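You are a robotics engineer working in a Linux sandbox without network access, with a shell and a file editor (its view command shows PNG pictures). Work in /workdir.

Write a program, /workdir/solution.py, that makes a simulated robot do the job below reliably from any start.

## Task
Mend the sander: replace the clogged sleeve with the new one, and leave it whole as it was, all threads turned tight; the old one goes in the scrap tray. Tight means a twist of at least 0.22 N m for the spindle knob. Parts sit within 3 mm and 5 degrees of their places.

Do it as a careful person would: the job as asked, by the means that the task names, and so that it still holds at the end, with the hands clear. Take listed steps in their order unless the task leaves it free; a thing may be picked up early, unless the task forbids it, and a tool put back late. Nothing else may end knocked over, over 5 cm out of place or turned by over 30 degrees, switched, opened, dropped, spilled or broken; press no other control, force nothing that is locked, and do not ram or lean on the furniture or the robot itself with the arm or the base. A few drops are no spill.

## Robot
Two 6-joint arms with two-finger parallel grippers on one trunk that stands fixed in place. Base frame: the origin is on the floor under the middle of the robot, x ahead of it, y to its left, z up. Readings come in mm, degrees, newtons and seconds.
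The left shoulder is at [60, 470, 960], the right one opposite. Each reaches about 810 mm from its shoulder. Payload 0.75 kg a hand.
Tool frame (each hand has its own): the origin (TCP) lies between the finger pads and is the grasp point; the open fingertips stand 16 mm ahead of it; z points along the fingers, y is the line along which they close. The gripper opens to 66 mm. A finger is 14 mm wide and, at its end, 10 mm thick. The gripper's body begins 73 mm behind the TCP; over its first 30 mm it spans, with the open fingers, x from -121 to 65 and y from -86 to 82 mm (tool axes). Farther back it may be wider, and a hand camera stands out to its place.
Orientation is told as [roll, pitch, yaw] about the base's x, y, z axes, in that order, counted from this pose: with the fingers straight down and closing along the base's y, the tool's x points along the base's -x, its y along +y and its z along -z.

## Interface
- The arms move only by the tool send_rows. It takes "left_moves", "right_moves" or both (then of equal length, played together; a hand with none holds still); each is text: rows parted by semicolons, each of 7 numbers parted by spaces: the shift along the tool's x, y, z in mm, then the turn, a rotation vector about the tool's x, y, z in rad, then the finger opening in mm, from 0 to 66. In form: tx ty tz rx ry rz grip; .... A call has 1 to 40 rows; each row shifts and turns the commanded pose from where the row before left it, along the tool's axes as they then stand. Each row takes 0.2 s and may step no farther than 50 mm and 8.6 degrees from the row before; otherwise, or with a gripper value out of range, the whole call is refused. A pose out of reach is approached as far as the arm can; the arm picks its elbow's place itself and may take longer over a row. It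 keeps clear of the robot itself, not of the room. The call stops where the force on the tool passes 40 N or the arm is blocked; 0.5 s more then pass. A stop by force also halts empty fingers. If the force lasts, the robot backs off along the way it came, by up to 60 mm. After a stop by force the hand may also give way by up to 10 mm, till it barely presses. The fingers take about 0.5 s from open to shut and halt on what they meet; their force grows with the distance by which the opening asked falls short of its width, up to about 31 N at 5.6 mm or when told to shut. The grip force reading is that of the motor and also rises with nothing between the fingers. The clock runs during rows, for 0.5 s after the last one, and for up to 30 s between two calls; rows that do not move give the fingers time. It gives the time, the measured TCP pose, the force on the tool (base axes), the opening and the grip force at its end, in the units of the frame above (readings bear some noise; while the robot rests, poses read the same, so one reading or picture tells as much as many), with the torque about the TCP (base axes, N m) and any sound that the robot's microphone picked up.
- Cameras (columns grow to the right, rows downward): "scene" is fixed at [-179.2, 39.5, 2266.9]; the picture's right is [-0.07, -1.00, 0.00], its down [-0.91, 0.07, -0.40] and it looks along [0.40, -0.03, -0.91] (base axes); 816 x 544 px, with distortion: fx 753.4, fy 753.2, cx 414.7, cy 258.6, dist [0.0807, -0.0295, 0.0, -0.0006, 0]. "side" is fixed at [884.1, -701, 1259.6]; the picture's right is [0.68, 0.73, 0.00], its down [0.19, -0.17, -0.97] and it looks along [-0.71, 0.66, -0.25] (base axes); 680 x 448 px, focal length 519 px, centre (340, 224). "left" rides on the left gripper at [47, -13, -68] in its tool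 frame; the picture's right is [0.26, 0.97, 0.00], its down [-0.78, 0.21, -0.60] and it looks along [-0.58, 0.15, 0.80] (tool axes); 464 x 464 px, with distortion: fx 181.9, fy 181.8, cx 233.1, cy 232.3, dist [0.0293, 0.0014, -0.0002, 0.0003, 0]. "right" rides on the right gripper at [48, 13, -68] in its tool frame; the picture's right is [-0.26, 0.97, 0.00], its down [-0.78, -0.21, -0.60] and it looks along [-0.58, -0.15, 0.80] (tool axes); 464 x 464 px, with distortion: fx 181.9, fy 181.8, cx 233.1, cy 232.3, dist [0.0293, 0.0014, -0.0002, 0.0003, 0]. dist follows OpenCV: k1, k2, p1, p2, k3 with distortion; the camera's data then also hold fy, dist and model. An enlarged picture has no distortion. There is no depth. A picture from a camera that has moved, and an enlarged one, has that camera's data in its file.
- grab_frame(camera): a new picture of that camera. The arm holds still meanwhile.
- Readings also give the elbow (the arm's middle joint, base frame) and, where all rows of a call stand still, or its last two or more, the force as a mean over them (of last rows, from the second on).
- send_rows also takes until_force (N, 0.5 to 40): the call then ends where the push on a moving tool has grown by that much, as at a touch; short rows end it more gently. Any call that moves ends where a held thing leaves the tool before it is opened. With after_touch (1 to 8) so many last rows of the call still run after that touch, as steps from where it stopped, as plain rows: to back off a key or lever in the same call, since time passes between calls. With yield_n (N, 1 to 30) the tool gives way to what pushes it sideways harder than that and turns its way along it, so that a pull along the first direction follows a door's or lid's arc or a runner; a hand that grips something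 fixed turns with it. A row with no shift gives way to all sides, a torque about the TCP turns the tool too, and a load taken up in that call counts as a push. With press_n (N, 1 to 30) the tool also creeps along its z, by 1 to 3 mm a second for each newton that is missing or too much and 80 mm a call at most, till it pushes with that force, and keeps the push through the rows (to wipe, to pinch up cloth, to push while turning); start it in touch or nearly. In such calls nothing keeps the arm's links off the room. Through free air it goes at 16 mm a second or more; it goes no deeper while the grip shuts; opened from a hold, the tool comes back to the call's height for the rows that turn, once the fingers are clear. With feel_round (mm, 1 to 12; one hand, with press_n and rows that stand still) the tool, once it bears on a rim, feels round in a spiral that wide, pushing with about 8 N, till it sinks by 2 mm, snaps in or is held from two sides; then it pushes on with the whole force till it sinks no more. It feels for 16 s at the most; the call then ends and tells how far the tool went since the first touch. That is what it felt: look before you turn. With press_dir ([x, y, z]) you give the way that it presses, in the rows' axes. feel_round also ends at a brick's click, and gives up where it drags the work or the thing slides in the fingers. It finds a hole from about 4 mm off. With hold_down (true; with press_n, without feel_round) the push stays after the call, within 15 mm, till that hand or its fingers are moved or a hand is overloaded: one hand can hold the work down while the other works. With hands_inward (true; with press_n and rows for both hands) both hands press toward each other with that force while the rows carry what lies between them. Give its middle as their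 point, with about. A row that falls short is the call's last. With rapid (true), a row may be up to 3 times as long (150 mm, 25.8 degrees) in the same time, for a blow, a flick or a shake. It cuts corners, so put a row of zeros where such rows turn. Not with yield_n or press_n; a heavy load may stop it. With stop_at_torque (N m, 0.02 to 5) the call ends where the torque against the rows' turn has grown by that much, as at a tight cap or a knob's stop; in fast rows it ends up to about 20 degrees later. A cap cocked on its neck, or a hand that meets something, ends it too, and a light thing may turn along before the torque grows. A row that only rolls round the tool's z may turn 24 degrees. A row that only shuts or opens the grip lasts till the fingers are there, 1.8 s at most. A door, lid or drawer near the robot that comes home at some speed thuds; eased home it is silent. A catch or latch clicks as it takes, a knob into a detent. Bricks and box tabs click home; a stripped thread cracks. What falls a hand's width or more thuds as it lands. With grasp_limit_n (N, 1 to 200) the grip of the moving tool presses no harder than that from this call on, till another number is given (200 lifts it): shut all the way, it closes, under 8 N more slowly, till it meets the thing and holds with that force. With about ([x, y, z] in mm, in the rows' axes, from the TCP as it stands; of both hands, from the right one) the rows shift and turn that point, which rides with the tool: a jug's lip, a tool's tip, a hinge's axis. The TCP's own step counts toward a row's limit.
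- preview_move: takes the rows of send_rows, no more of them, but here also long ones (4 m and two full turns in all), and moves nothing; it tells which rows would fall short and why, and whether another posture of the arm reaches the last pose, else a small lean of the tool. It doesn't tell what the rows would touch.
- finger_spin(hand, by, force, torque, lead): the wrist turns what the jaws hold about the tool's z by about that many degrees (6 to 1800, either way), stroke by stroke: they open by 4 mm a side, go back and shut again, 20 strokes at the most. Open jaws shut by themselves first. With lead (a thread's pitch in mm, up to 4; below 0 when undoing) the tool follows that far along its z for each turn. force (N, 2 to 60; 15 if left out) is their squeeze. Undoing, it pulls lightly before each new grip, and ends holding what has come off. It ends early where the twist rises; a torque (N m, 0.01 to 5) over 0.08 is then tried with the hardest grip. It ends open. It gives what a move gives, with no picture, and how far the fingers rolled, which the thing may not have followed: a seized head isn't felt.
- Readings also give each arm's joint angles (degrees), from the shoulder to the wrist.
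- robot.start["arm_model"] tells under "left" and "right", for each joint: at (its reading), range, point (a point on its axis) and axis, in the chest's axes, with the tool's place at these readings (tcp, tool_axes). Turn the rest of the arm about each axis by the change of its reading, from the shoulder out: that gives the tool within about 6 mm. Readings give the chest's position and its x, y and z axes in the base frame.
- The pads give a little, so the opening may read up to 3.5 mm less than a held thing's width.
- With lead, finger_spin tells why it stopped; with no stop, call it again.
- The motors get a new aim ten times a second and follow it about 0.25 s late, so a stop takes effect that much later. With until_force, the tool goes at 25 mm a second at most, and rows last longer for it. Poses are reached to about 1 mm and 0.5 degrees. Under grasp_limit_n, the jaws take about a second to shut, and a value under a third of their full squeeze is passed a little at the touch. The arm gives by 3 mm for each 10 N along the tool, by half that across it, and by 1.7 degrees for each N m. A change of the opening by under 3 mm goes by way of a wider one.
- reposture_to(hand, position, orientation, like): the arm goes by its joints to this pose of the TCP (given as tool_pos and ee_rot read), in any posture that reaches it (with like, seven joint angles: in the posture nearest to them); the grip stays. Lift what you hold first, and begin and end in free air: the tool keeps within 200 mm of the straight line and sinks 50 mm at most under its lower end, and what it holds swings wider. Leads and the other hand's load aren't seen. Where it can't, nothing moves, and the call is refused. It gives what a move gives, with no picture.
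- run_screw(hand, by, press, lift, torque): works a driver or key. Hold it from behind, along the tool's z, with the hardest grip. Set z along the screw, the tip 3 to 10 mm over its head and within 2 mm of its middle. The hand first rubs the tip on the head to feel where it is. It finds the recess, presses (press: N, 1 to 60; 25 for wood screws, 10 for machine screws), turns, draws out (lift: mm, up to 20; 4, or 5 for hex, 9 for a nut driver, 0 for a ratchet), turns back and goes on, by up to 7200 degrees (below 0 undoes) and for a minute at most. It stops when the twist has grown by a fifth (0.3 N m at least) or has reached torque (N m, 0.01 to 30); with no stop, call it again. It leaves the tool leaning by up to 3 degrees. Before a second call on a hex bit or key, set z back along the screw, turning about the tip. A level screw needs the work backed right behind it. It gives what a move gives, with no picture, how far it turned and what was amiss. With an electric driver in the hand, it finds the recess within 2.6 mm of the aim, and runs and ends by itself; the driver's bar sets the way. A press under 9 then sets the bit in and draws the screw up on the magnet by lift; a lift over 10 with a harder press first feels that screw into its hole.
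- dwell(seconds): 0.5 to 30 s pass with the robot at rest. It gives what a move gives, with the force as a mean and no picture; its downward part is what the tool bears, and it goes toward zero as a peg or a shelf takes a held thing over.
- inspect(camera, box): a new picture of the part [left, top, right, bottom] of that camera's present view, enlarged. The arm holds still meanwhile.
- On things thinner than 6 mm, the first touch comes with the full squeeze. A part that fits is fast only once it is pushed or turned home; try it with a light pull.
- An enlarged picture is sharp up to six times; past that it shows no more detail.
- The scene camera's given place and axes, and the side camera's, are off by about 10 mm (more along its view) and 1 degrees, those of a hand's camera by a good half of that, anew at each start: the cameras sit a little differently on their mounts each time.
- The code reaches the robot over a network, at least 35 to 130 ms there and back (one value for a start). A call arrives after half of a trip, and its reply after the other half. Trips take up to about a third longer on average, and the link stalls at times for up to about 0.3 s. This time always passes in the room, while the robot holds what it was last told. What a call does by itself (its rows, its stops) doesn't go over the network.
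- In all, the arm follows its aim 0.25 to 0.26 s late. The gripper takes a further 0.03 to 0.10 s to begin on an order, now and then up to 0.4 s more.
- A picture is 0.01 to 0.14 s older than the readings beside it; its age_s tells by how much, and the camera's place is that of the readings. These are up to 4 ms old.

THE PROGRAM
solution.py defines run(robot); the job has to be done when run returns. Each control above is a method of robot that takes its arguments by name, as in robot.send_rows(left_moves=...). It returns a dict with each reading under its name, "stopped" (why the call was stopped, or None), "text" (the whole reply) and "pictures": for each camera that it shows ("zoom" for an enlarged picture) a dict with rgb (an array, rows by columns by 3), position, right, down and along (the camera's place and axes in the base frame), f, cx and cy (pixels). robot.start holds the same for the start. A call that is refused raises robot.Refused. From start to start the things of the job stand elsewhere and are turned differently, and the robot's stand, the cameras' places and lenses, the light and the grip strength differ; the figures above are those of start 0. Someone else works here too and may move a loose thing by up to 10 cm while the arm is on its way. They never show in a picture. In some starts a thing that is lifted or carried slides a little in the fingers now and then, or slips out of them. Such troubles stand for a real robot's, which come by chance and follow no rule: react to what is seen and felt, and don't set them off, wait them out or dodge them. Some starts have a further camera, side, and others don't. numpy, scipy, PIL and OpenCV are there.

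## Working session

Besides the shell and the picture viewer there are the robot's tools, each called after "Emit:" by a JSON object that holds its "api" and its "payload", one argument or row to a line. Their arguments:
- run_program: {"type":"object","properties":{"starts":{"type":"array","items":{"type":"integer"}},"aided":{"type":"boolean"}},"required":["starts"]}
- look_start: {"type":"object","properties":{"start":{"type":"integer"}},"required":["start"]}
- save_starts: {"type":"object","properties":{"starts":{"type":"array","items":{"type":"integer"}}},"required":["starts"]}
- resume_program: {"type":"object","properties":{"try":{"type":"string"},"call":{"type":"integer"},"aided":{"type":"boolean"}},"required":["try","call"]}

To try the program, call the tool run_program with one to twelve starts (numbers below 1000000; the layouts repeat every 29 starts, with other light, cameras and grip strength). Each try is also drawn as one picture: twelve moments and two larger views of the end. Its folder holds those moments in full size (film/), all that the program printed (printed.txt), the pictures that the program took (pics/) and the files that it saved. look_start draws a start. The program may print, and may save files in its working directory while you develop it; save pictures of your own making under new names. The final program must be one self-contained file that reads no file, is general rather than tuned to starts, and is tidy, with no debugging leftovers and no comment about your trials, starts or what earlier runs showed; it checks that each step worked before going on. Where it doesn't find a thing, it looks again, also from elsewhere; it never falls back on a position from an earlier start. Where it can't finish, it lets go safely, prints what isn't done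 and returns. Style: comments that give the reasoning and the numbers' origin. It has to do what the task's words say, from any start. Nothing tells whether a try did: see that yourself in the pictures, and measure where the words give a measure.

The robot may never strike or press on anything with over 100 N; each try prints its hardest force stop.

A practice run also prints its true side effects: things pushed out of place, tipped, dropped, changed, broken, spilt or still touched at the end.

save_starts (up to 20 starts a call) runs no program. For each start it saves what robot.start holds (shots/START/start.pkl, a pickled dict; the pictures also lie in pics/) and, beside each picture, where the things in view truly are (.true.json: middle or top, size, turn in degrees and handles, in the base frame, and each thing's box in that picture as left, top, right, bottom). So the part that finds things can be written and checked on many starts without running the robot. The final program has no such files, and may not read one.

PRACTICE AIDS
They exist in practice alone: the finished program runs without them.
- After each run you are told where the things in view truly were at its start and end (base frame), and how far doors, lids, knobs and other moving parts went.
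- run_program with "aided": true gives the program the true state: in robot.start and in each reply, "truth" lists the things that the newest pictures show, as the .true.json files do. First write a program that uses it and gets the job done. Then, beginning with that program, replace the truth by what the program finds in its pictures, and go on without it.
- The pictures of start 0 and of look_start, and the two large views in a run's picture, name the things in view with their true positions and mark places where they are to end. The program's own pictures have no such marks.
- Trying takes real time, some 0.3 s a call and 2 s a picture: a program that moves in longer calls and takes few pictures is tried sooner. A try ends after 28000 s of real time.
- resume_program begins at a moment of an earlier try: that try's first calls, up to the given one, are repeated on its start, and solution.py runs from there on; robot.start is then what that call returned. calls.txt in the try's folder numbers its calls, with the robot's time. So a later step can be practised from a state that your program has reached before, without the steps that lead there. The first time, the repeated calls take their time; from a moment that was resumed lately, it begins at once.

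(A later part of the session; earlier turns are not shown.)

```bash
      ('bs',lambda:job.bring(job.new,SPINDLE)),('bw',lambda:job.bring(job.washer,SPINDLE)),('bc',lambda:job.bring(job.collar,SPINDLE)),('bk',lambda:job.bring(job.knob,SPINDLE)),('tight',job.tighten),('end',lambda:job.rest(job.left))]
    go=not RESUME
    try:
        for n,f in steps:
            go=go or n==RESUME[0]
            if go: checkpoint(job,n);f()
        print('done')
    except Exception as e: T(_tb.format_exc());print(n,repr(e))
    finish()
EOF
python build.py m1 && cat > t4.py <<'EOF'
# offline plan check on the layouts
from dev import *
for f in ('c_arm','d_job'): exec(open(f'/workdir/src/{f}.py').read())
class R: pass
for i in range(29):
    s,T=load(i);r=R();r.start=s;j=Job(r);S=T['spindle sander'];W=upright([*S['centre'][:2],966],rad(S['yaw']+90));j.left.sander=j.right.sander=W
    j.new.pose=pose(apply(inv(W),T['new sleeve']['centre'])-38*UP);j.tray=apply(inv(W),T['tray']['top']);out=[];t=time.time()
    def P(arm,p,d):
        c,h,t=j.plan(arm,p,np.array(d,float));g=inv(j.grip_pose(p,h,t))@p.pose;c2,h2=j.best_heading(arm,p,g,np.array(d,float));out.append('%4.0f/%d %+3.0f%+3.0f'%(c,t,deg(h-arm.towards(p.place)),deg(h2-arm.towards(np.array(d)))));p.pose=pose(d);p.mounted=False
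    for p in (j.knob,j.collar,j.washer,j.old): P(j.left,p,SPOT[p.shape])
    P(j.right,j.old,j.tray);P(j.right,j.new,SPOT[SLEEVE])
    for p in (j.new,j.washer,j.collar,j.knob): P(j.left,p,UP*SEAT[p.shape])
    print('%2d'%i,'|'.join(out[:1]+out[3:]))
print(time.time()-t)
EOF
python t4.py
```

```text
 0    4/26 -14-30|   1/26  +0+20|   1/32  -0 +0|   3/38  +0 +0|   1/26 +20 +0|   5/26  +0 +0|   5/26 +30 +0|   4/26 -23 +0
 1    2/26  -0-20|   2/26  +0+30|   1/26  +0 +0|   1/26  +0 +0|   2/26 +30 +0|   5/26 +10 +0|   7/26 +40 +0|   3/26  -6 +0
 2    3/26  -8-30|   1/26  +0+20|   0/26  +0 +0|   0/26  +0 +0|   1/26 +20 +0|   5/26  +0 +0|   6/26 +30 +0|   4/26 -15 +0
 3    5/26 +10-40|   1/26  +0+10|   1/32  +0 +0|   1/32  +0 +0|   1/26 +10 +0|   5/26 -20 +0|   4/26 +10 +0|   5/26 -34 +0
 4    3/26  -5-20|   2/26  +0+20|   4/38  +0-20|   3/38 +10 +0|   2/26 +20 +0|   5/26 +10 +0|   6/26 +30 +0|   4/26 -12 +0
 5    4/26 -13-30|   1/26  +0+20|   4/38  +0-20|   4/38 -20 +0|   1/26 +20 +0|   5/26  +0 +0|   5/26 +30 +0|   4/26 -21 +0
 6    3/26  -9-20|   1/26  +0+20|   1/32  +0 +0|   2/32 -20 +0|   1/26 +20 +0|   5/26  +0 +0|   6/26 +30 +0|   4/26 -16 +0
 7    3/26 -11-30|   1/26  +0+20|   0/26  +0 +0|   0/26  +0 +0|   1/26 +20 +0|   5/26  +0 +0|   5/26 +30 +0|   4/26 -19 +0
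 8    3/26  -6-20|   1/26  +0+20|   0/20  +0 +0|   0/20  +0 +0|   1/26 +20 +0|   5/26 +10 +0|   6/26 +30 +0|   4/26 -13 +0
 9    2/26 +13-10|   3/20  +0+30|   1/32  +0 +0|   1/32  +0 +0|   3/20 +30 +0|   6/26 +30 +0|   8/32 +30 +0|   3/26 -27 +0
10    2/26  +9-10|   3/20  +0+30|   0/20  -0 +0|   0/20  +0 +0|   3/20 +30 +0|   6/26 +20 +0|   7/32 +20 +0|   3/26 -32 +0
11    5/26 +10-40|   1/26  +0+10|   4/38  +0-20|   4/38 -10 +0|   1/26 +10 +0|   5/26 -20 +0|   4/26 +10 +0|   5/26 -34 +0
12    4/26 -13-30|   1/26  +0+20|   2/32  +0 +0|   3/38  -0 +0|   1/26 +20 +0|   5/26  +0 +0|   5/26 +30 +0|   4/26 -21 +0
13    3/26  -5-20|   2/26  +0+20|  11/50  +0-30|  10/50 -20 +0|   2/26 +20 +0|   5/26 +10 +0|   7/26 +40 +0|   4/26 -11 +0
14    4/26 -13-30|   1/26  +0+20|   1/26  +0 +0|   1/26  +0 +0|   1/26 +20 +0|   5/26  +0 +0|   5/26 +30 +0|   4/26 -21 +0
15    5/26 +13-40|   1/26  +0+10|   0/20  +0 +0|   0/20  +0 +0|   1/26 +10 +0|   5/26 -10 +0|   5/26 +20 +0|   5/26 -30 +0
16    5/26  +6-40|   0/20  +0+10|   4/38  +0+20|   4/38 -340 +0|   0/20 +10 +0|   5/26 -20 +0|   4/26 +10 +0|   6/26 -39 +0
17    3/26 -11-30|   1/26  +0+20|   1/32  +0 +0|   1/32  +0 +0|   1/26 +20 +0|   5/26  +0 +0|   6/26 +30 +0|   4/26 -18 +0
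18    2/26  -2-20|   2/20  +0+20|   0/20  +0 +0|   0/20  +0 +0|   2/20 +20 +0|   5/26 +10 +0|   7/26 +40 +0|   3/26  -9 +0
19    6/26  +6-40|   0/20  +0+10|   2/32  +0 +0|   2/32 -10 +0|   0/20 +10 +0|   5/26 -20 +0|   4/26 +10 +0|   6/26 -39 +0
20    2/26 +12-10|   3/20  +0+30|   0/20  +0 +0|   0/20  +0 +0|   3/20 +30 +0|   6/26 +30 +0|   8/32 +30 +0|   3/26 -29 +0
21    2/26  +9-10|   3/20  +0+30|   4/38  +0-10|   4/38 +10 +0|   3/20 +30 +0|   6/26 +20 +0|   8/32 +20 +0|   3/26 -33 +0
22    3/26  -4-20|   2/26  +0+20|   0/26  +0 +0|   1/32  +0 +0|   2/26 +20 +0|   5/26 +10 +0|   7/26 +40 +0|   4/26 -11 +0
23    2/26  +6-10|   2/26  +0+30|   1/32  -0 +0|   1/32  +0 +0|   2/26 +30 +0|   5/26 +20 +0|   7/32 +20 +0|   3/26  +0 +0
24    2/26 +12-10|   3/20  +0+30|   0/20  -0 +0|   0/20  +0 +0|   3/20 +30 +0|   6/26 +30 +0|   8/32 +30 +0|   3/26 -28 +0
25    4/26 -13-30|   1/26  +0+20|   4/38  +0-20|   3/38  +0 +0|   1/26 +20 +0|   5/26  +0 +0|   5/26 +30 +0|   4/26 -21 +0
26    2/26 +13-10|   3/20  +0+30|   0/26  +0 +0|   0/26  -0 +0|   3/20 +30 +0|   6/26 +30 +0|   8/32 +30 +0|   3/26 -28 +0
27    5/26 +11-40|   1/20  +0+20|   4/38  +0+10|   4/38  +0 +0|   1/20 +20 +0|   5/26 -10 +0|   5/26 +20 +0|   5/26 -33 +0
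28    4/26 -13-30|   1/26  +0+20|   0/26  +0 +0|   0/26  -0 +0|   1/26 +20 +0|   5/26  +0 +0|   5/26 +30 +0|   4/26 -21 +0
3.1246235370635986
```

```bash
cd /workdir && wc -l src/*.py && cat build.py && cat src/a_geom.py && cat src/c_arm.py
```

```text
   87 src/a_geom.py
  448 src/b_vision.py
  198 src/c_arm.py
  563 src/d_job.py
   24 src/e1.py
   30 src/e10.py
   21 src/e11.py
   13 src/e2.py
   10 src/e3.py
   12 src/e4.py
   15 src/e5.py
   24 src/e6.py
    8 src/e7.py
   21 src/e8.py
   22 src/e9.py
   16 src/exp_2.py
   64 src/exp_base.py
  152 src/exp_vis.py
   15 src/m1.py
   90 src/z_dev.py
 1833 total
import sys,pickle,base64,glob
# build.py main [run checkpoint]
src=''.join(open(f).read() for f in sorted(glob.glob('src/[a-e]_*.py')))
if sys.argv[1]!='final':
    src+=open('src/z_dev.py').read()
    if len(sys.argv)>2:
        run=glob.glob('runs/'+sys.argv[2]+'*')[0];c,b=pickle.load(open(run+'/ck.pkl','rb'))[sys.argv[3]];src+='RESUME=%r\n'%((sys.argv[3],c,base64.b64encode(b).decode()),);print('resume',run,'call',c)
    src+=open(f'src/{sys.argv[1]}.py').read()
open('solution.py','w').write(src);compile(src,'s','exec')
import copy

import cv2
import numpy as np
from scipy.ndimage import gaussian_filter1d
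from scipy.optimize import least_squares
from scipy.spatial.transform import Rotation

inv, norm = np.linalg.inv, np.linalg.norm
rad, deg = np.radians, np.degrees
UP = np.array([0.0, 0.0, 1.0])


class Trouble(Exception):
    """A step could not be done or could not be confirmed."""


class Mishap(Trouble):
    """A trouble after which it is worth looking around and trying again."""


# ---------------------------------------------------------------- poses (4 x 4, mm)

def turn(vector):
    return Rotation.from_rotvec(vector).as_matrix()


def turn_of(matrix):
    return Rotation.from_matrix(matrix[:3, :3]).as_rotvec()


def pose(place=(0, 0, 0), axes=np.eye(3)):
    out = np.eye(4)
    out[:3, :3], out[:3, 3] = axes, place
    return out


def step(x):
    """The pose of a shift x[:3] and a rotation vector x[3:]."""
    return pose(x[:3], turn(x[3:]))


def step_of(matrix):
    return np.r_[matrix[:3, 3], turn_of(matrix)]


def apply(matrix, points):
    return np.asarray(points, float) @ matrix[:3, :3].T + matrix[:3, 3]


def shifted(matrix, by):
    return pose(by) @ matrix


def about_y(angle):
    return turn([0, angle, 0])


def about_z(angle):
    return turn([0, 0, angle])


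def heading(vector):
    return np.arctan2(vector[1], vector[0])


def upright(place, yaw=0.0):
    return pose(place, about_z(yaw))


def yaw_of(matrix):
    return heading(matrix[:3, 0])


def lean(matrix):
    """Degrees between a pose's z and the vertical."""
    return deg(np.arccos(np.clip(matrix[2, 2], -1, 1)))


def lattice(*spans):
    """All combinations of the given values, one to a row."""
    return np.stack(np.meshgrid(*spans, indexing="ij"), -1).reshape(-1, len(spans)).astype(float)


def span(half, stride):
    count = int(np.ceil(half / stride))
    return np.arange(-count, count + 1) * stride


# ---------------------------------------------------------------- arms

UPPER_ARM, FOREARM, HAND = np.array([59.55, 0, 300]), 300, 199.7
DOWN = np.diag([-1.0, 1.0, -1.0])
TIP = np.array([FINGER_X, 0, 16])
WIDE = 66
REST = rad([0, -19, 91, 0, 109, 0])


def forward(joints):
    """The tool's pose, from the shoulder."""
    axes = about_z(joints[0]) @ about_y(joints[1])
    place = axes @ UPPER_ARM
    axes = axes @ about_y(joints[2])
    place = place + FOREARM * axes[:, 2]
    axes = axes @ about_z(joints[3]) @ about_y(joints[4]) @ about_z(joints[5])
    return pose(place + HAND * axes[:, 2], axes)


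def inverse(tool):
    """The joints for a tool pose, with the elbow up and the wrist bent down."""
    wrist, upper = tool[:3, 3] - HAND * tool[:3, 2], norm(UPPER_ARM)
    kink = np.arctan2(UPPER_ARM[0], UPPER_ARM[2])
    bend = np.arccos(np.clip((wrist @ wrist - upper ** 2 - FOREARM ** 2) / (2 * upper * FOREARM), -1, 1))
    rise = np.arctan2(norm(wrist[:2]), wrist[2]) - np.arctan2(FOREARM * np.sin(bend), upper + FOREARM * np.cos(bend))
    m = (about_z(heading(wrist)) @ about_y(rise + bend)).T @ tool[:3, :3]
    return np.array([heading(wrist), rise - kink, bend + kink,
                     np.arctan2(m[1, 2], m[0, 2]), np.arccos(np.clip(m[2, 2], -1, 1)), np.arctan2(m[2, 1], -m[2, 0])])


def hand_pose(tip, towards, tilt):
    """The tool with its fingertips at this place, leaning forward from the vertical by tilt degrees."""
    axes = about_z(towards) @ about_y(-rad(tilt)) @ DOWN
    return pose(np.asarray(tip, float) - axes @ TIP, axes)


def hand_points(opening):
    """Points on the fingers and on the box that holds the gripper's body, in the tool frame."""
    points = []
    for back in np.linspace(0, 89, 12):
        sides = opening / 2 + np.array([0, max(10, 1.1 + 0.47 * back)])
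        points.append(lattice(FINGER_X + np.linspace(-7 - 0.36 * back, 7 + 0.18 * back, 4), np.r_[sides, -sides], [16 - back]))
    return np.vstack(points + [lattice(np.linspace(-121, 65, 16), np.linspace(-86, 86, 15), [-73, -103])])


class Camera:
    def __init__(self, robot, name):
        self.robot, self.name = robot, name
        self.lens = View(robot.start["pictures"][name])

    def look(self, points=None):
        """A picture, enlarged as far as it can be and still hold these points (in the camera's frame)."""
        if points is None:
            return View(self.robot.grab_frame(camera=self.name)["pictures"][self.name])
        size = self.lens.size
        at = np.clip(self.lens.pixels(points), 0, size)
        low, high = at.min(0), at.max(0)
        extent = (size * np.clip(((high - low + 24) / size).max(), 0.24, 1)).astype(int)
        corner = np.clip((low + high - extent) / 2, 0, size - extent).astype(int)
        return View(self.robot.inspect(camera=self.name, box=np.r_[corner, corner + extent].tolist())["pictures"]["zoom"])


class Arm:
    """One arm with its camera. All poses that it takes and gives are in the sander's frame."""

    def __init__(self, robot, hand):
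        self.robot, self.hand = robot, hand
        self.side = 1 if hand == "left" else -1
        self.base = pose([60, 470 * self.side, 960])
        self.sander = pose()
        self.zero, self.patch, self.sightings = np.zeros(6), np.zeros(6), []
        self.opening, self.held, self.grasp = WIDE, None, None
        self.read(robot.start)
        self.aim = self.joints.copy()
        self.eye = Camera(robot, hand)
        s = self.side
        self.mount = pose([47.55 + FINGER_X / 2, -12.55 * s, -68.5], Rotation.from_matrix(
            [[0.2559 * s, -0.7758, -0.5768], [0.9667, 0.2053 * s, 0.1527 * s], [0, -0.5967, 0.8025]]).as_matrix())

    def read(self, reply):
        a, s = rad(reply[self.hand + "_joint angles"]), -self.side
        self.joints = np.array([s * a[0], a[1], a[3], s * a[4], a[5], s * a[6]])
        self.gap = reply[self.hand + "_finger_gap"]
        self.force = self.sander[:3, :3].T @ reply[self.hand + "_wrist_force"]
        self.twist = float(np.array(reply[self.hand + "_ft_torque"]) @ forward(self.joints)[:3, 2])
        self.stopped = reply.get("stopped")

    # ------------------------------------------------------------ where the hand truly is

    def tool_at(self, joints):
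        tool = inv(self.sander) @ self.base @ forward(joints + self.zero)
        return pose(tool[:3, 3] + self.patch[:3], turn(self.patch[3:]) @ tool[:3, :3])

    def joints_for(self, goal):
        tool = pose(goal[:3, 3] - self.patch[:3], turn(-self.patch[3:]) @ goal[:3, :3])
        return inverse(inv(self.base) @ self.sander @ tool) - self.zero

    @property
    def tool(self):
        return self.tool_at(self.joints)

    @property
    def camera(self):
        return self.tool @ self.mount

    @property
    def carried(self):
        """Where the foot of the held part is."""
        return (self.tool @ self.grasp)[:3, 3]

    @property
    def shoulder(self):
        return (inv(self.sander) @ self.base)[:3, 3]

    def towards(self, place):
        """The heading from the shoulder to a place."""
        return heading(place - self.shoulder)

    def sighted(self, tool):
        """Takes in where the camera has found the tool to be."""
        self.sightings = [s for s in self.sightings if abs(s[0] - self.joints).max() > rad(4)] + [(self.joints, tool)]
        start = np.r_[self.sander[:3, 3], turn_of(self.sander)[2], self.zero]

        def unpack(x):
            self.sander, self.zero, self.patch = pose(x[:3], about_z(x[3])), x[4:], np.zeros(6)

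        def error(joints, seen):
            told = self.tool_at(joints)
            return np.r_[seen[:3, 3] - told[:3, 3], turn_of(seen @ inv(told))]

        def misses(x):
            unpack(x)
            scale = np.r_[1, 1, 1, rad([0.4] * 3)]
            return np.concatenate([error(*s) / scale for s in self.sightings] + [self.zero / rad([1, 2, 2, 3, 3, 2])])

        unpack(least_squares(misses, start, loss="soft_l1", f_scale=2, x_scale=[1] * 3 + [0.003] * 7, max_nfev=6).x)
        self.patch = error(self.joints, tool)

    def look(self, points=None):
        return self.eye.look(None if points is None else apply(inv(self.camera), points))

    def strain(self, tool):
        """How badly a pose suits the joints: a stretched elbow, a straight wrist, a joint near its end."""
        q = deg(self.joints_for(tool))
        excess = np.array([45 - q[2], q[1] - 60, 30 - q[4], q[4] - 115, abs(q[3]) - 65, abs(q[5]) - 150])
        return (np.maximum(excess, 0) ** 2).sum() / 25 + 1000 * (q[2] < 20)

    # ------------------------------------------------------------ moving

    def send(self, steps, **options):
        for k in range(0, len(steps), 40):
            text = ";".join("%.3f %.3f %.3f %.5f %.5f %.5f %.1f" % (*x, self.opening) for x in steps[k:k + 40])
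            self.read(self.robot.send_rows(**{self.hand + "_moves": text}, **options))
            if self.stopped:
                break

    def follow(self, path, **options):
        """Leads the joints along a path, keeping the lag that they now have behind their aim."""
        lag = self.aim - self.joints
        aims = [forward(joints) for joints in [self.aim] + [joints + lag for joints in path]]
        self.send([step_of(inv(a) @ b) for a, b in zip(aims, aims[1:])], **options)
        self.aim = (self.joints if self.stopped else path[-1]) + lag
        if self.stopped and not options:
            raise Mishap("the %s arm was stopped (%s)" % (self.hand, self.stopped))

    def move(self, goal, pace=25, **options):
        """Along a straight line, easing in and out; pace is the mean length of a row."""
        start = self.tool
        way = step_of(inv(start) @ goal)
        count = int(np.ceil(max(norm(way[:3]) / pace, deg(norm(way[3:])) / 5, 1e-3)))
        shares = (1 - np.cos(np.pi * np.arange(1, count + 1) / count)) / 2
        self.follow([self.joints_for(start @ step(k * way)) for k in shares], **options)

    def miss(self, goal, point=TIP):
        """How far a point of the hand is from its goal: across, in height, and the turn in degrees."""
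        off = apply(self.tool, point) - apply(goal, point)
        return np.array([norm(off[:2]), abs(off[2]), deg(norm(turn_of(inv(goal) @ self.tool)))])

    def settle(self, goal, within=(3, 4, 2), point=TIP, tries=8):
        """The joints stick and sag, so each move is followed by others that make up what is missing."""
        for _ in range(tries):
            if (self.miss(goal, point) < within).all():
                return True
            self.move(goal)
        return (self.miss(goal, point) < within).all()

    def grip(self, opening, squeeze=200):
        self.opening = min(opening, WIDE)
        self.send([np.zeros(6)], grasp_limit_n=squeeze)

    def roll(self, degrees, stride=23.5, **options):
        """Turns the last joint alone, clockwise as the hand sees it. Gives the degrees turned."""
        count, before = int(np.ceil(abs(degrees) / stride)), self.joints[5]
        self.send([np.r_[0, 0, 0, 0, 0, rad(degrees) / count]] * count, **options)
        self.aim[5] = self.joints[5] if self.stopped else self.aim[5] + rad(degrees)
        return deg(self.joints[5] - before)
```

```bash
cd /workdir && sed -n 1,420p src/d_job.py
```

```text
# ---------------------------------------------------------------- the job

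SEAT = {SLEEVE: 0, WASHER: 77, COLLAR: 86, KNOB: 100}
SPOT = {SLEEVE: (-63, -63, 0), WASHER: (-63, 63, 0), COLLAR: (-72, -2, 0), KNOB: (6, 72, 0)}
TIP_HEIGHT = {SLEEVE: 44, WASHER: 1, COLLAR: 1.5, KNOB: 4}
SQUEEZE = {SLEEVE: 10, WASHER: 200, COLLAR: 200, KNOB: 200}
STIFFNESS = 0.7
CLEAR = STUD_TOP + 16
HOVER = 18
SPINDLE, TABLE, TRAY = "spindle", "table", "tray"


class Part:
    def __init__(self, name, shape, mounted=True):
        self.name, self.shape, self.mounted = name, shape, mounted
        self.pose = pose([0, 0, SEAT[shape]]) if mounted else None
        self.doubt = 6

    @property
    def place(self):
        return self.pose[:3, 3]

    @property
    def opening(self):
        return min(WIDE, 2 * self.shape.radius + 16)

    def corners(self, margin):
        return apply(self.pose, cage(self.shape.radius + margin, -margin, self.shape.height + margin))


def cage(radius, low, high):
    """Points on the two rims of a cylinder."""
    a = np.arange(16) * np.pi / 8
    return np.vstack([rows(radius * np.cos(a), radius * np.sin(a), z) for z in (low, high)])


class Job:
    def __init__(self, robot):
        self.left, self.right, self.scene = Arm(robot, "left"), Arm(robot, "right"), Camera(robot, "scene")
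        self.old, self.new = Part("clogged sleeve", SLEEVE), Part("new sleeve", SLEEVE, False)
        self.washer, self.collar, self.knob = Part("washer", WASHER), Part("collar", COLLAR), Part("knob", KNOB)
        self.parts = [self.old, self.washer, self.collar, self.knob, self.new]
        self.overview = self.tray = None

    # ------------------------------------------------------------ looking

    def stack(self):
        """The sander with all that is on its spindle, as pieces of one outline."""
        return [(SANDER, pose())] + [(KNOB_BULK, pose([0, 0, part.place[2]])) if part is self.knob else
                                     (part.shape, pose([0, 0, SEAT[part.shape]])) for part in self.parts if part.mounted]

    def things(self, spared):
        """The shapes and poses of the sander and of all parts whose place is known."""
        for arm in (self.left, self.right):
            if arm.held:
                arm.held.pose = arm.tool @ arm.grasp
        return [(SANDER, pose())] * (SANDER not in spared) + [
            (part.shape, part.pose) for part in self.parts if part not in spared and part.pose is not None]

    def blockers(self, camera, spared):
        """All that may stand in a camera's way, in its frame."""
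        fingers = [(Fingers(arm.gap), arm.tool) for arm in (self.left, self.right)]
        return [(shape, inv(camera) @ at) for shape, at in self.things(spared) + fingers]

    def sight(self, arm, view, closer=None, doubt=None):
        """Finds the hand's true pose from the sander. Doubt is how many degrees it may be off."""
        spared = [SANDER] + [part for part in self.parts if part.mounted]
        outline, expected = Outline(view, self.stack(), self.blockers(arm.camera, spared)), inv(arm.camera)
        spread, share, count = np.r_[4, 4, 4, rad([1] * 3)], 0, 0
        if doubt is None:
            placed, share, count = outline.fit(expected, spread, lattice(*[span(6, 1.5)] * 3, [0], [0], [0]), leads=2)
        if share < 0.65 or count < 40:
            placed, share, count = find_sander(outline, expected, doubt or 5)
        if share < 0.6 or count < 40:
            return False
        if closer:
            placed = outline.refine(placed, placed, spread, closer=closer)[0]
        arm.sighted(inv(arm.mount @ placed))
        return True

    def locate(self, arm, view, part, expected, shifts, tilts=(0,), yaw=12):
        """A part's pose near the expected one, or None. The search is about the part's top, which shows
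        best; it tilts the part about the line between the fingers, the only way a held part can turn."""
        frame = expected @ upright([0, 0, part.shape.height], heading((inv(expected) @ arm.tool)[:3, 1]) - np.pi / 2)
        outline = Outline(view, [(part.shape, inv(frame) @ expected)], self.blockers(arm.camera, [part]))
        yaw = yaw if part.shape is KNOB else 0
        steps = lattice(*[span(far, 1.5) for far in shifts], [0], rad(tilts), rad(span(yaw, 6)))
        spread = np.r_[np.maximum(shifts, 2), rad([1.5, max(1.5, *tilts), yaw + 0.01])]
        placed, share, count = outline.fit(inv(arm.camera) @ frame, spread, steps)
        return arm.camera @ placed @ inv(frame) @ expected if share > 0.68 and count >= 20 else None

    def spot(self, arm, view, part):
        """Finds a part that stands near where it is thought to be."""
        shifts = (part.doubt, part.doubt, max(3, part.doubt / 2))
        found = self.locate(arm, view, part, upright(part.place, yaw_of(part.pose)), shifts, yaw=36)
        if found is not None:
            part.pose, part.doubt = found, 6
        return found is not None

    def check_grasp(self, arm, view):
        """Finds how the held part now lies in the fingers."""
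        part = arm.held
        for shifts, tilts in (((3, 1.5, 3), span(4, 2)), ((9, 1.5, 9), span(15, 3))):
            found = self.locate(arm, view, part, arm.tool @ arm.grasp, shifts, tilts)
            if found is not None:
                part.pose, arm.grasp = found, inv(arm.tool) @ found
                return True
        return False

    def watch(self, arm, part):
        """Looks at the sander and, closer, at a part, and brings the poses of hand and part up to date."""
        if part is arm.held:
            if arm.gap < 2 * part.shape.radius - 8:
                raise Mishap("the %s has left the fingers" % part.name)
            part.pose = arm.tool @ arm.grasp
        close = arm.look(part.corners(part.doubt))
        if norm(arm.tool[:2, 3]) < 200:
            self.sight(arm, arm.look(), close)
        if not (self.check_grasp(arm, close) if part is arm.held else self.spot(arm, close, part)):
            raise Mishap("the %s is not where it should be" % part.name)

    def survey(self):
        """Finds the sander from the scene camera; if the arms hide it, they swing outward."""
        for swing in (0, 20, 40):
            for arm in (self.left, self.right) if swing else ():
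                arm.settle(arm.tool_at(REST + [rad(swing) * arm.side, 0, 0, 0, 0, 0]), (20, 20, 10))
            for eye in (self.scene, self.left.eye, self.right.eye):
                view = eye.look()
                placed = survey_sander(Outline(view, self.stack()))
                if placed is not None:
                    sander = view.told @ placed
                    self.left.sander = self.right.sander = upright(sander[:3, 3], yaw_of(sander))
                    self.overview = inv(sander) @ self.scene.lens.told
                    return
        raise Trouble("the sander is nowhere to be seen")

    def take_bearings(self, arm):
        """Brings a hand near the sander for the first time, and lets it learn where it is."""
        towards = arm.towards([0, 0, 0])
        for back, height, tilt in ((90, 180, 18), (150, 190, 22), (120, 210, 28)):
            back += max(0, norm(arm.shoulder[:2]) - 560)
            self.travel(arm, hand_pose(about_z(towards) @ [-back, 0, height], towards, tilt), (8, 8, 3))
            view = arm.look()
            mount, share = find_fingers(view, arm.gap, arm.mount)
            if share > 0.6:
                arm.mount = mount
                if self.sight(arm, view, doubt=12):
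                    return
        raise Trouble("the %s camera does not find the sander" % arm.hand)

    def viewpoints(self, arm, around):
        """Cameras, with their poses, from which to look for something; arms move as the list goes on."""
        yield self.scene, self.overview
        if arm.sightings:
            yield arm.eye, arm.camera
        self.rest(arm)
        yield self.scene, self.overview
        self.call_up(arm)
        for swing in rad([0, 35, -35]):
            towards = arm.towards(around) + swing
            views = [hand_pose(np.r_[around[:2], 0] + about_z(towards) @ [-back, 0, 150], towards, 15) for back in (70, 120, 170, 220)]
            self.travel(arm, min(views, key=arm.strain), (10, 10, 5))
            self.sight(arm, arm.look())
            yield arm.eye, arm.camera

    def search(self, arm, part):
        """Looks for a part whose place is not known, or no longer is."""
        last = None if part.pose is None else part.place
        part.pose, part.mounted = None, False
        for eye, camera in self.viewpoints(arm, arm.shoulder / 3 if last is None else last):
            leads = [] if last is None else [(last, 140)]
            if part is self.new:
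                wide = eye.look()
                places = [wide.on_plane(camera, blob.mean(0), BENCH + 35) for blob in wide.blobs(RED)]
                leads = [(place, 35) for place in places if 100 < norm(place[:2]) < 600][:6] + leads
            for around, reach in leads:
                view = eye.look(apply(inv(camera), np.r_[around[:2], 0] + cage(reach + 30, BENCH, 40)))
                for found in scan(Outline(view, [(part.shape, pose())], self.blockers(camera, [])), camera, around, reach):
                    if self.plausible(part, found, view, camera):
                        part.pose, part.doubt = found, 18
                        return
        part.pose = None if last is None else pose(last)
        raise Trouble("the %s is nowhere to be seen" % part.name)

    def plausible(self, part, found, view, camera):
        """A find must not lie in another thing, and a sleeve's waist must have its colour: red when new."""
        middle = apply(found, [[0, 0, 1]])
        if any(shape.distance(apply(inv(at), middle)) < part.shape.radius - 6 for shape, at in self.things([]) if found[2, 3] > -20 or shape is not SANDER):
            return False
        if part.shape is not SLEEVE:
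            return True
        way = heading(apply(inv(found), camera[:3, 3]))
        a, z = lattice(way + rad(span(40, 10)), [25, 35, 45]).T
        waist = view.pixels(apply(inv(camera) @ found, rows(SLEEVE.radius * np.cos(a), SLEEVE.radius * np.sin(a), z)))
        return (sample(view.shows(RED).astype(np.float32), waist).mean() > 0.35) == (part is self.new)

    def find_tray(self):
        arm = self.right
        for eye, camera in self.viewpoints(arm, arm.shoulder / 2 if self.tray is None else self.tray):
            found = find_tray(eye.look(), camera)
            if found is not None:
                self.tray = found
                return
        raise Trouble("the scrap tray is nowhere to be seen")

    # ------------------------------------------------------------ planning

    def room(self, points, spared=(), tips=0):
        """How near these points come to each known thing. The first `tips` may be near the table."""
        upper = points[tips:]
        table = np.hypot(norm(np.maximum(abs(upper[:, :2]) - Table.HALF, 0), axis=1), np.maximum(upper[:, 2], 0)).min()
        return np.array([table] + [shape.distance(apply(inv(at), points)) for shape, at in self.things(spared)])

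    def awkwardness(self, arm, part, tool, place):
        """The cost of holding a part at a place with the tool in this pose, and of lifting it from there."""
        on_spindle = norm(place[:2]) < 10
        lift = CLEAR - place[2] if on_spindle else max(0, -place[2]) + 45
        swing = (heading(tool[:3, 1]) - np.pi / 2 - arm.towards(place) + np.pi) % (2 * np.pi) - np.pi
        cost = arm.strain(tool) + arm.strain(shifted(tool, UP * lift)) + (swing / rad(25)) ** 2
        if cost > 1000 or on_spindle:
            return cost
        room = self.room(apply(tool, hand_points(part.opening)), [part], 32)
        return cost + (np.maximum(20 - room, 0) ** 2).sum() / 9 + 1000 * (room.min() < 3)

    def grip_pose(self, part, towards, tilt):
        if part.shape is KNOB:
            towards += (yaw_of(part.pose) + np.pi / 2 - towards + rad(18)) % rad(36) - rad(18)
        tool = hand_pose(apply(part.pose, [0, 0, TIP_HEIGHT[part.shape] + 6 * np.sin(rad(tilt))]), towards, tilt)
        return shifted(tool, about_z(towards) @ [8 * np.sin(rad(tilt)) * (part.shape is SLEEVE), 0, 0])

    def carry_pose(self, grasp, place, towards):
        """The tool's pose that stands a part, so grasped, upright at a place, the hand heading as told."""
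        return upright(place, towards + np.pi / 2 - heading(inv(grasp)[:3, 1])) @ inv(grasp)

    def best_heading(self, arm, part, grasp, place):
        """The least cost of holding a part at a place, and the heading that has it."""
        return min((self.awkwardness(arm, part, self.carry_pose(grasp, place, towards), place), towards)
                   for towards in arm.towards(place) + rad(span(70, 10)))

    def plan(self, arm, part, destination):
        """Cost, heading and tilt of the best grip. The tilt must suit the destination too, since the part
        has to stay upright; steep grips are the surest, and leaning ones reach the farthest."""
        plans = []
        for tilt in range(20, 57, 6):
            grips = [self.grip_pose(part, towards, tilt) for towards in arm.towards(part.place) + rad(span(90, 10))]
            cost, towards = min((self.awkwardness(arm, part, grip, part.place), heading(grip[:3, 1]) - np.pi / 2) for grip in grips)
            later = self.best_heading(arm, part, inv(grips[0]) @ part.pose, destination)[0]
            plans.append((cost + later + ((tilt - 20) / 10) ** 2, towards, tilt))
        return min(plans)

    # ------------------------------------------------------------ moving about

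    def travel(self, arm, goal, within=(3, 4, 2)):
        """Goes up, across and down, no higher than it takes to pass everything by 14 mm."""
        start, body = arm.tool, hand_points(arm.opening or arm.gap)
        if arm.held:
            body = np.vstack([body, apply(arm.grasp, cage(arm.held.shape.radius, 0, arm.held.shape.height))])
        if (arm.miss(goal)[[0, 2]] > [12, 8]).any():
            lows = [apply(end, body)[:, 2].min() for end in (start, goal)]
            for height in np.arange(min(*lows, CLEAR), CLEAR + 20, 8):
                first, last = [shifted(end, UP * max(0, height - low)) for end, low in zip((start, goal), lows)]
                way = step_of(inv(first) @ last)
                shares = np.linspace(0, 1, int(norm(way[:3]) / 12) + 4)
                if all(self.room(apply(first @ step(k * way), body), [arm.held]).min() > 14 for k in shares):
                    break
            if first[2, 3] > start[2, 3] + 3:
                arm.settle(first, (6, 4, 4))
            arm.settle(last, (6, 6, 4))
        if not arm.settle(goal, within) and (arm.miss(goal) > [15, 15, 8]).any():
            raise Mishap("the %s arm does not get where it is sent" % arm.hand)

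    def rest(self, arm):
        if abs(arm.joints - REST).max() > rad(10):
            self.travel(arm, arm.tool_at(REST), (20, 20, 10))

    def call_up(self, arm):
        """Makes an arm ready for work at the sander; there is room there for one only."""
        self.rest(self.right if arm is self.left else self.left)
        if not arm.sightings:
            if self.left.sightings:
                arm.sander = self.left.sander
            self.take_bearings(arm)

    def rise(self, arm, start, by):
        """Straight up from a pose, in stretches short enough to make up for the joints' drift."""
        for _ in range(int(by / 15) + 8):
            done = arm.tool[2, 3] - start[2, 3]
            if done > by - 4:
                return
            arm.move(shifted(start, UP * min(by, done + (10 if done < 8 else 22))), pace=8)
            if arm.force[2] < -20:
                break
        raise Mishap("the %s arm cannot lift" % arm.hand)

    def lower(self, arm, height, towards, over=None, stride=4.0, push=7):
        """Lowers the held part, over a place or else as the spindle guides it, to a height or till it is
        borne with `push` newtons, which are then taken off again. Gives the height reached."""
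        free, lag = min(arm.force[2], 3), 0
        while arm.force[2] - free < push and lag < 15 + push / STIFFNESS and arm.carried[2] > height + 0.7:
            before = arm.carried
            by = min(stride, before[2] - height + 1)
            aside = before[:2] + 0.4 * (arm.force - np.clip(arm.force, -2.5, 2.5))[:2] if over is None else over[:2]
            arm.move(self.carry_pose(arm.grasp, [*aside, before[2] - by], towards))
            lag = max(0, lag + by - (before - arm.carried)[2])
        reached, load = arm.carried[2], arm.force[2] - free
        if load > 5:
            arm.move(shifted(arm.tool, UP * min(lag, (load - 2) / STIFFNESS)))
        return reached

    # ------------------------------------------------------------ picking and placing

    def pick(self, arm, part, destination):
        _, towards, tilt = self.plan(arm, part, destination)
        above = part.shape.height - TIP_HEIGHT[part.shape]
        self.travel(arm, shifted(self.grip_pose(part, towards, tilt), UP * (above + 22)))
        if abs(arm.opening - part.opening) > 3:
            arm.grip(part.opening)
        self.watch(arm, part)
        cost, towards, tilt = self.plan(arm, part, destination)
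        if cost > 1000:
            raise Mishap("the %s cannot be reached" % part.name)
        arm.settle(shifted(self.grip_pose(part, towards, tilt), UP * (above + 12)), (5, 10, 3))
        arm.settle(shifted(self.grip_pose(part, towards, tilt), UP * (above + 4)), (1.5, 3, 1.5))
        self.watch(arm, part)
        goal = self.grip_pose(part, towards, tilt)
        arm.settle(shifted(goal, UP * 4), (1.5, 2.5, 1.5))
        arm.settle(goal, (1.2, 4 if part.shape is SLEEVE else 1.3, 1.5))
        arm.grip(0, SQUEEZE[part.shape])
        if not -5 < arm.gap - 2 * part.shape.radius < 1:
            raise Mishap("the fingers did not close on the %s" % part.name)
        arm.held, arm.grasp = part, inv(arm.tool) @ part.pose
        mounted, part.mounted = part.mounted, False
        self.rise(arm, arm.tool, CLEAR - part.place[2] if mounted else HOVER + 2)
        self.watch(arm, part)

    def release(self, arm):
        """Lets go, centres the fingers again, since they spring aside when freed, and draws them off."""
        part, start = arm.held, arm.tool
        part.pose = start @ arm.grasp
        arm.grip(part.opening)
        arm.held = arm.grasp = None
        arm.settle(shifted(start, UP * 2), (2.5, 8, 3), tries=3)
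        self.rise(arm, start, part.shape.height - TIP_HEIGHT[part.shape] + 20)

    def put_down(self, arm, place, doubt):
        """Stands the held part on a surface whose height is known to within doubt."""
        part = arm.held
        towards = self.best_heading(arm, part, arm.grasp, place)[1]
        self.travel(arm, self.carry_pose(arm.grasp, place + UP * (HOVER if place[2] > -20 else TRAY_HEIGHT + HOVER), towards))
        self.watch(arm, part)
        if place is self.tray:
            self.check_tray(arm)
        arm.settle(self.carry_pose(arm.grasp, place + UP * (doubt + 6), towards), (2, 3, 1.5))
        for push in (7, 12):
            height = self.lower(arm, place[2] - doubt, towards, place, push=push)
            if height < place[2] + doubt + 1.5:
                break
        else:
            raise Mishap("the %s found no footing" % part.name)
        self.release(arm)
        part.pose = upright([*part.place[:2], height], yaw_of(part.pose))
        self.watch(arm, part)

    def check_tray(self, arm):
        """Someone may have moved the tray: the floor all round the place for the sleeve must be green."""
        view, floor = arm.look(), self.tray + np.vstack([cage(radius, 0, 0)[:16] for radius in (15, 28, 40)])
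        points = apply(inv(arm.camera), floor)
        seen = view.inside(view.pixels(points))
        for shape, at in self.blockers(arm.camera, []):
            seen &= ~shape.hides(apply(inv(at), points), inv(at)[:3, 3], 3)
        if seen.sum() > 5 and sample(view.shows(GREEN).astype(np.float32), view.pixels(points[seen])).mean() < 0.85:
            self.tray = None
            raise Mishap("the scrap tray is not under the hand")

    def feel_in(self, arm, entry, towards):
        """Steers the held part's bore onto the spindle. Where it lands on the end instead, it is slid
        about with a light push: first to where the pictures put the middle, then in a spiral round that."""
        free = min(arm.force[2], 3)
        for k in range(24):
            height, load = arm.carried[2], arm.force[2] - free
            if height < entry - 3.5:
                return True
            if k % 4 == 3:
                self.watch(arm, arm.held)
            aside = about_z(1.1 * k) @ [np.clip((k - 9) / 8, 0, 1.5), 0, 0]
            arm.move(self.carry_pose(arm.grasp, aside + UP * (arm.carried[2] - np.clip((6 - load) / 1.5, -3, 2.5)), towards))
        return False

    def thread_on(self, arm):
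        """Lowers the held part over the stud or the drum, down to its seat."""
        part = arm.held
        entry = DRUM_TOP if part.shape is SLEEVE else STUD_TOP
        seat = SEAT[part.shape] + (THREAD if part.shape is KNOB else 0)
        towards = self.best_heading(arm, part, arm.grasp, UP * seat)[1]
        self.travel(arm, self.carry_pose(arm.grasp, CLEAR * UP, towards))
        for height, within in ((entry + 11, (1.5, 3, 1)), (entry + 5, (0.8, 2, 1))):
            self.watch(arm, part)
            arm.settle(self.carry_pose(arm.grasp, height * UP, towards), within, arm.grasp[:3, 3])
        self.watch(arm, part)
        if not self.feel_in(arm, entry, towards):
            raise Mishap("the %s does not go on" % part.name)
        for push in (7, 11, 15):
            self.lower(arm, seat, towards, stride=8 if part.shape is SLEEVE else 5, push=push)
            self.watch(arm, part)
            if part.place[2] < seat + 1.5:
                break
        else:
            raise Mishap("the %s does not go down" % part.name)
        self.release(arm)
        part.pose = upright([0, 0, seat], yaw_of(part.pose))
        self.watch(arm, part)

    def whereabouts(self, part):
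        """Which of the three kinds of place the part is at, if any."""
        if any(arm.held is part for arm in (self.left, self.right)) or part.pose is None:
            return None
        if norm(part.place[:2]) < 3 and part.place[2] < SEAT[part.shape] + 2.5 + THREAD * (part.shape is KNOB):
            return SPINDLE
```

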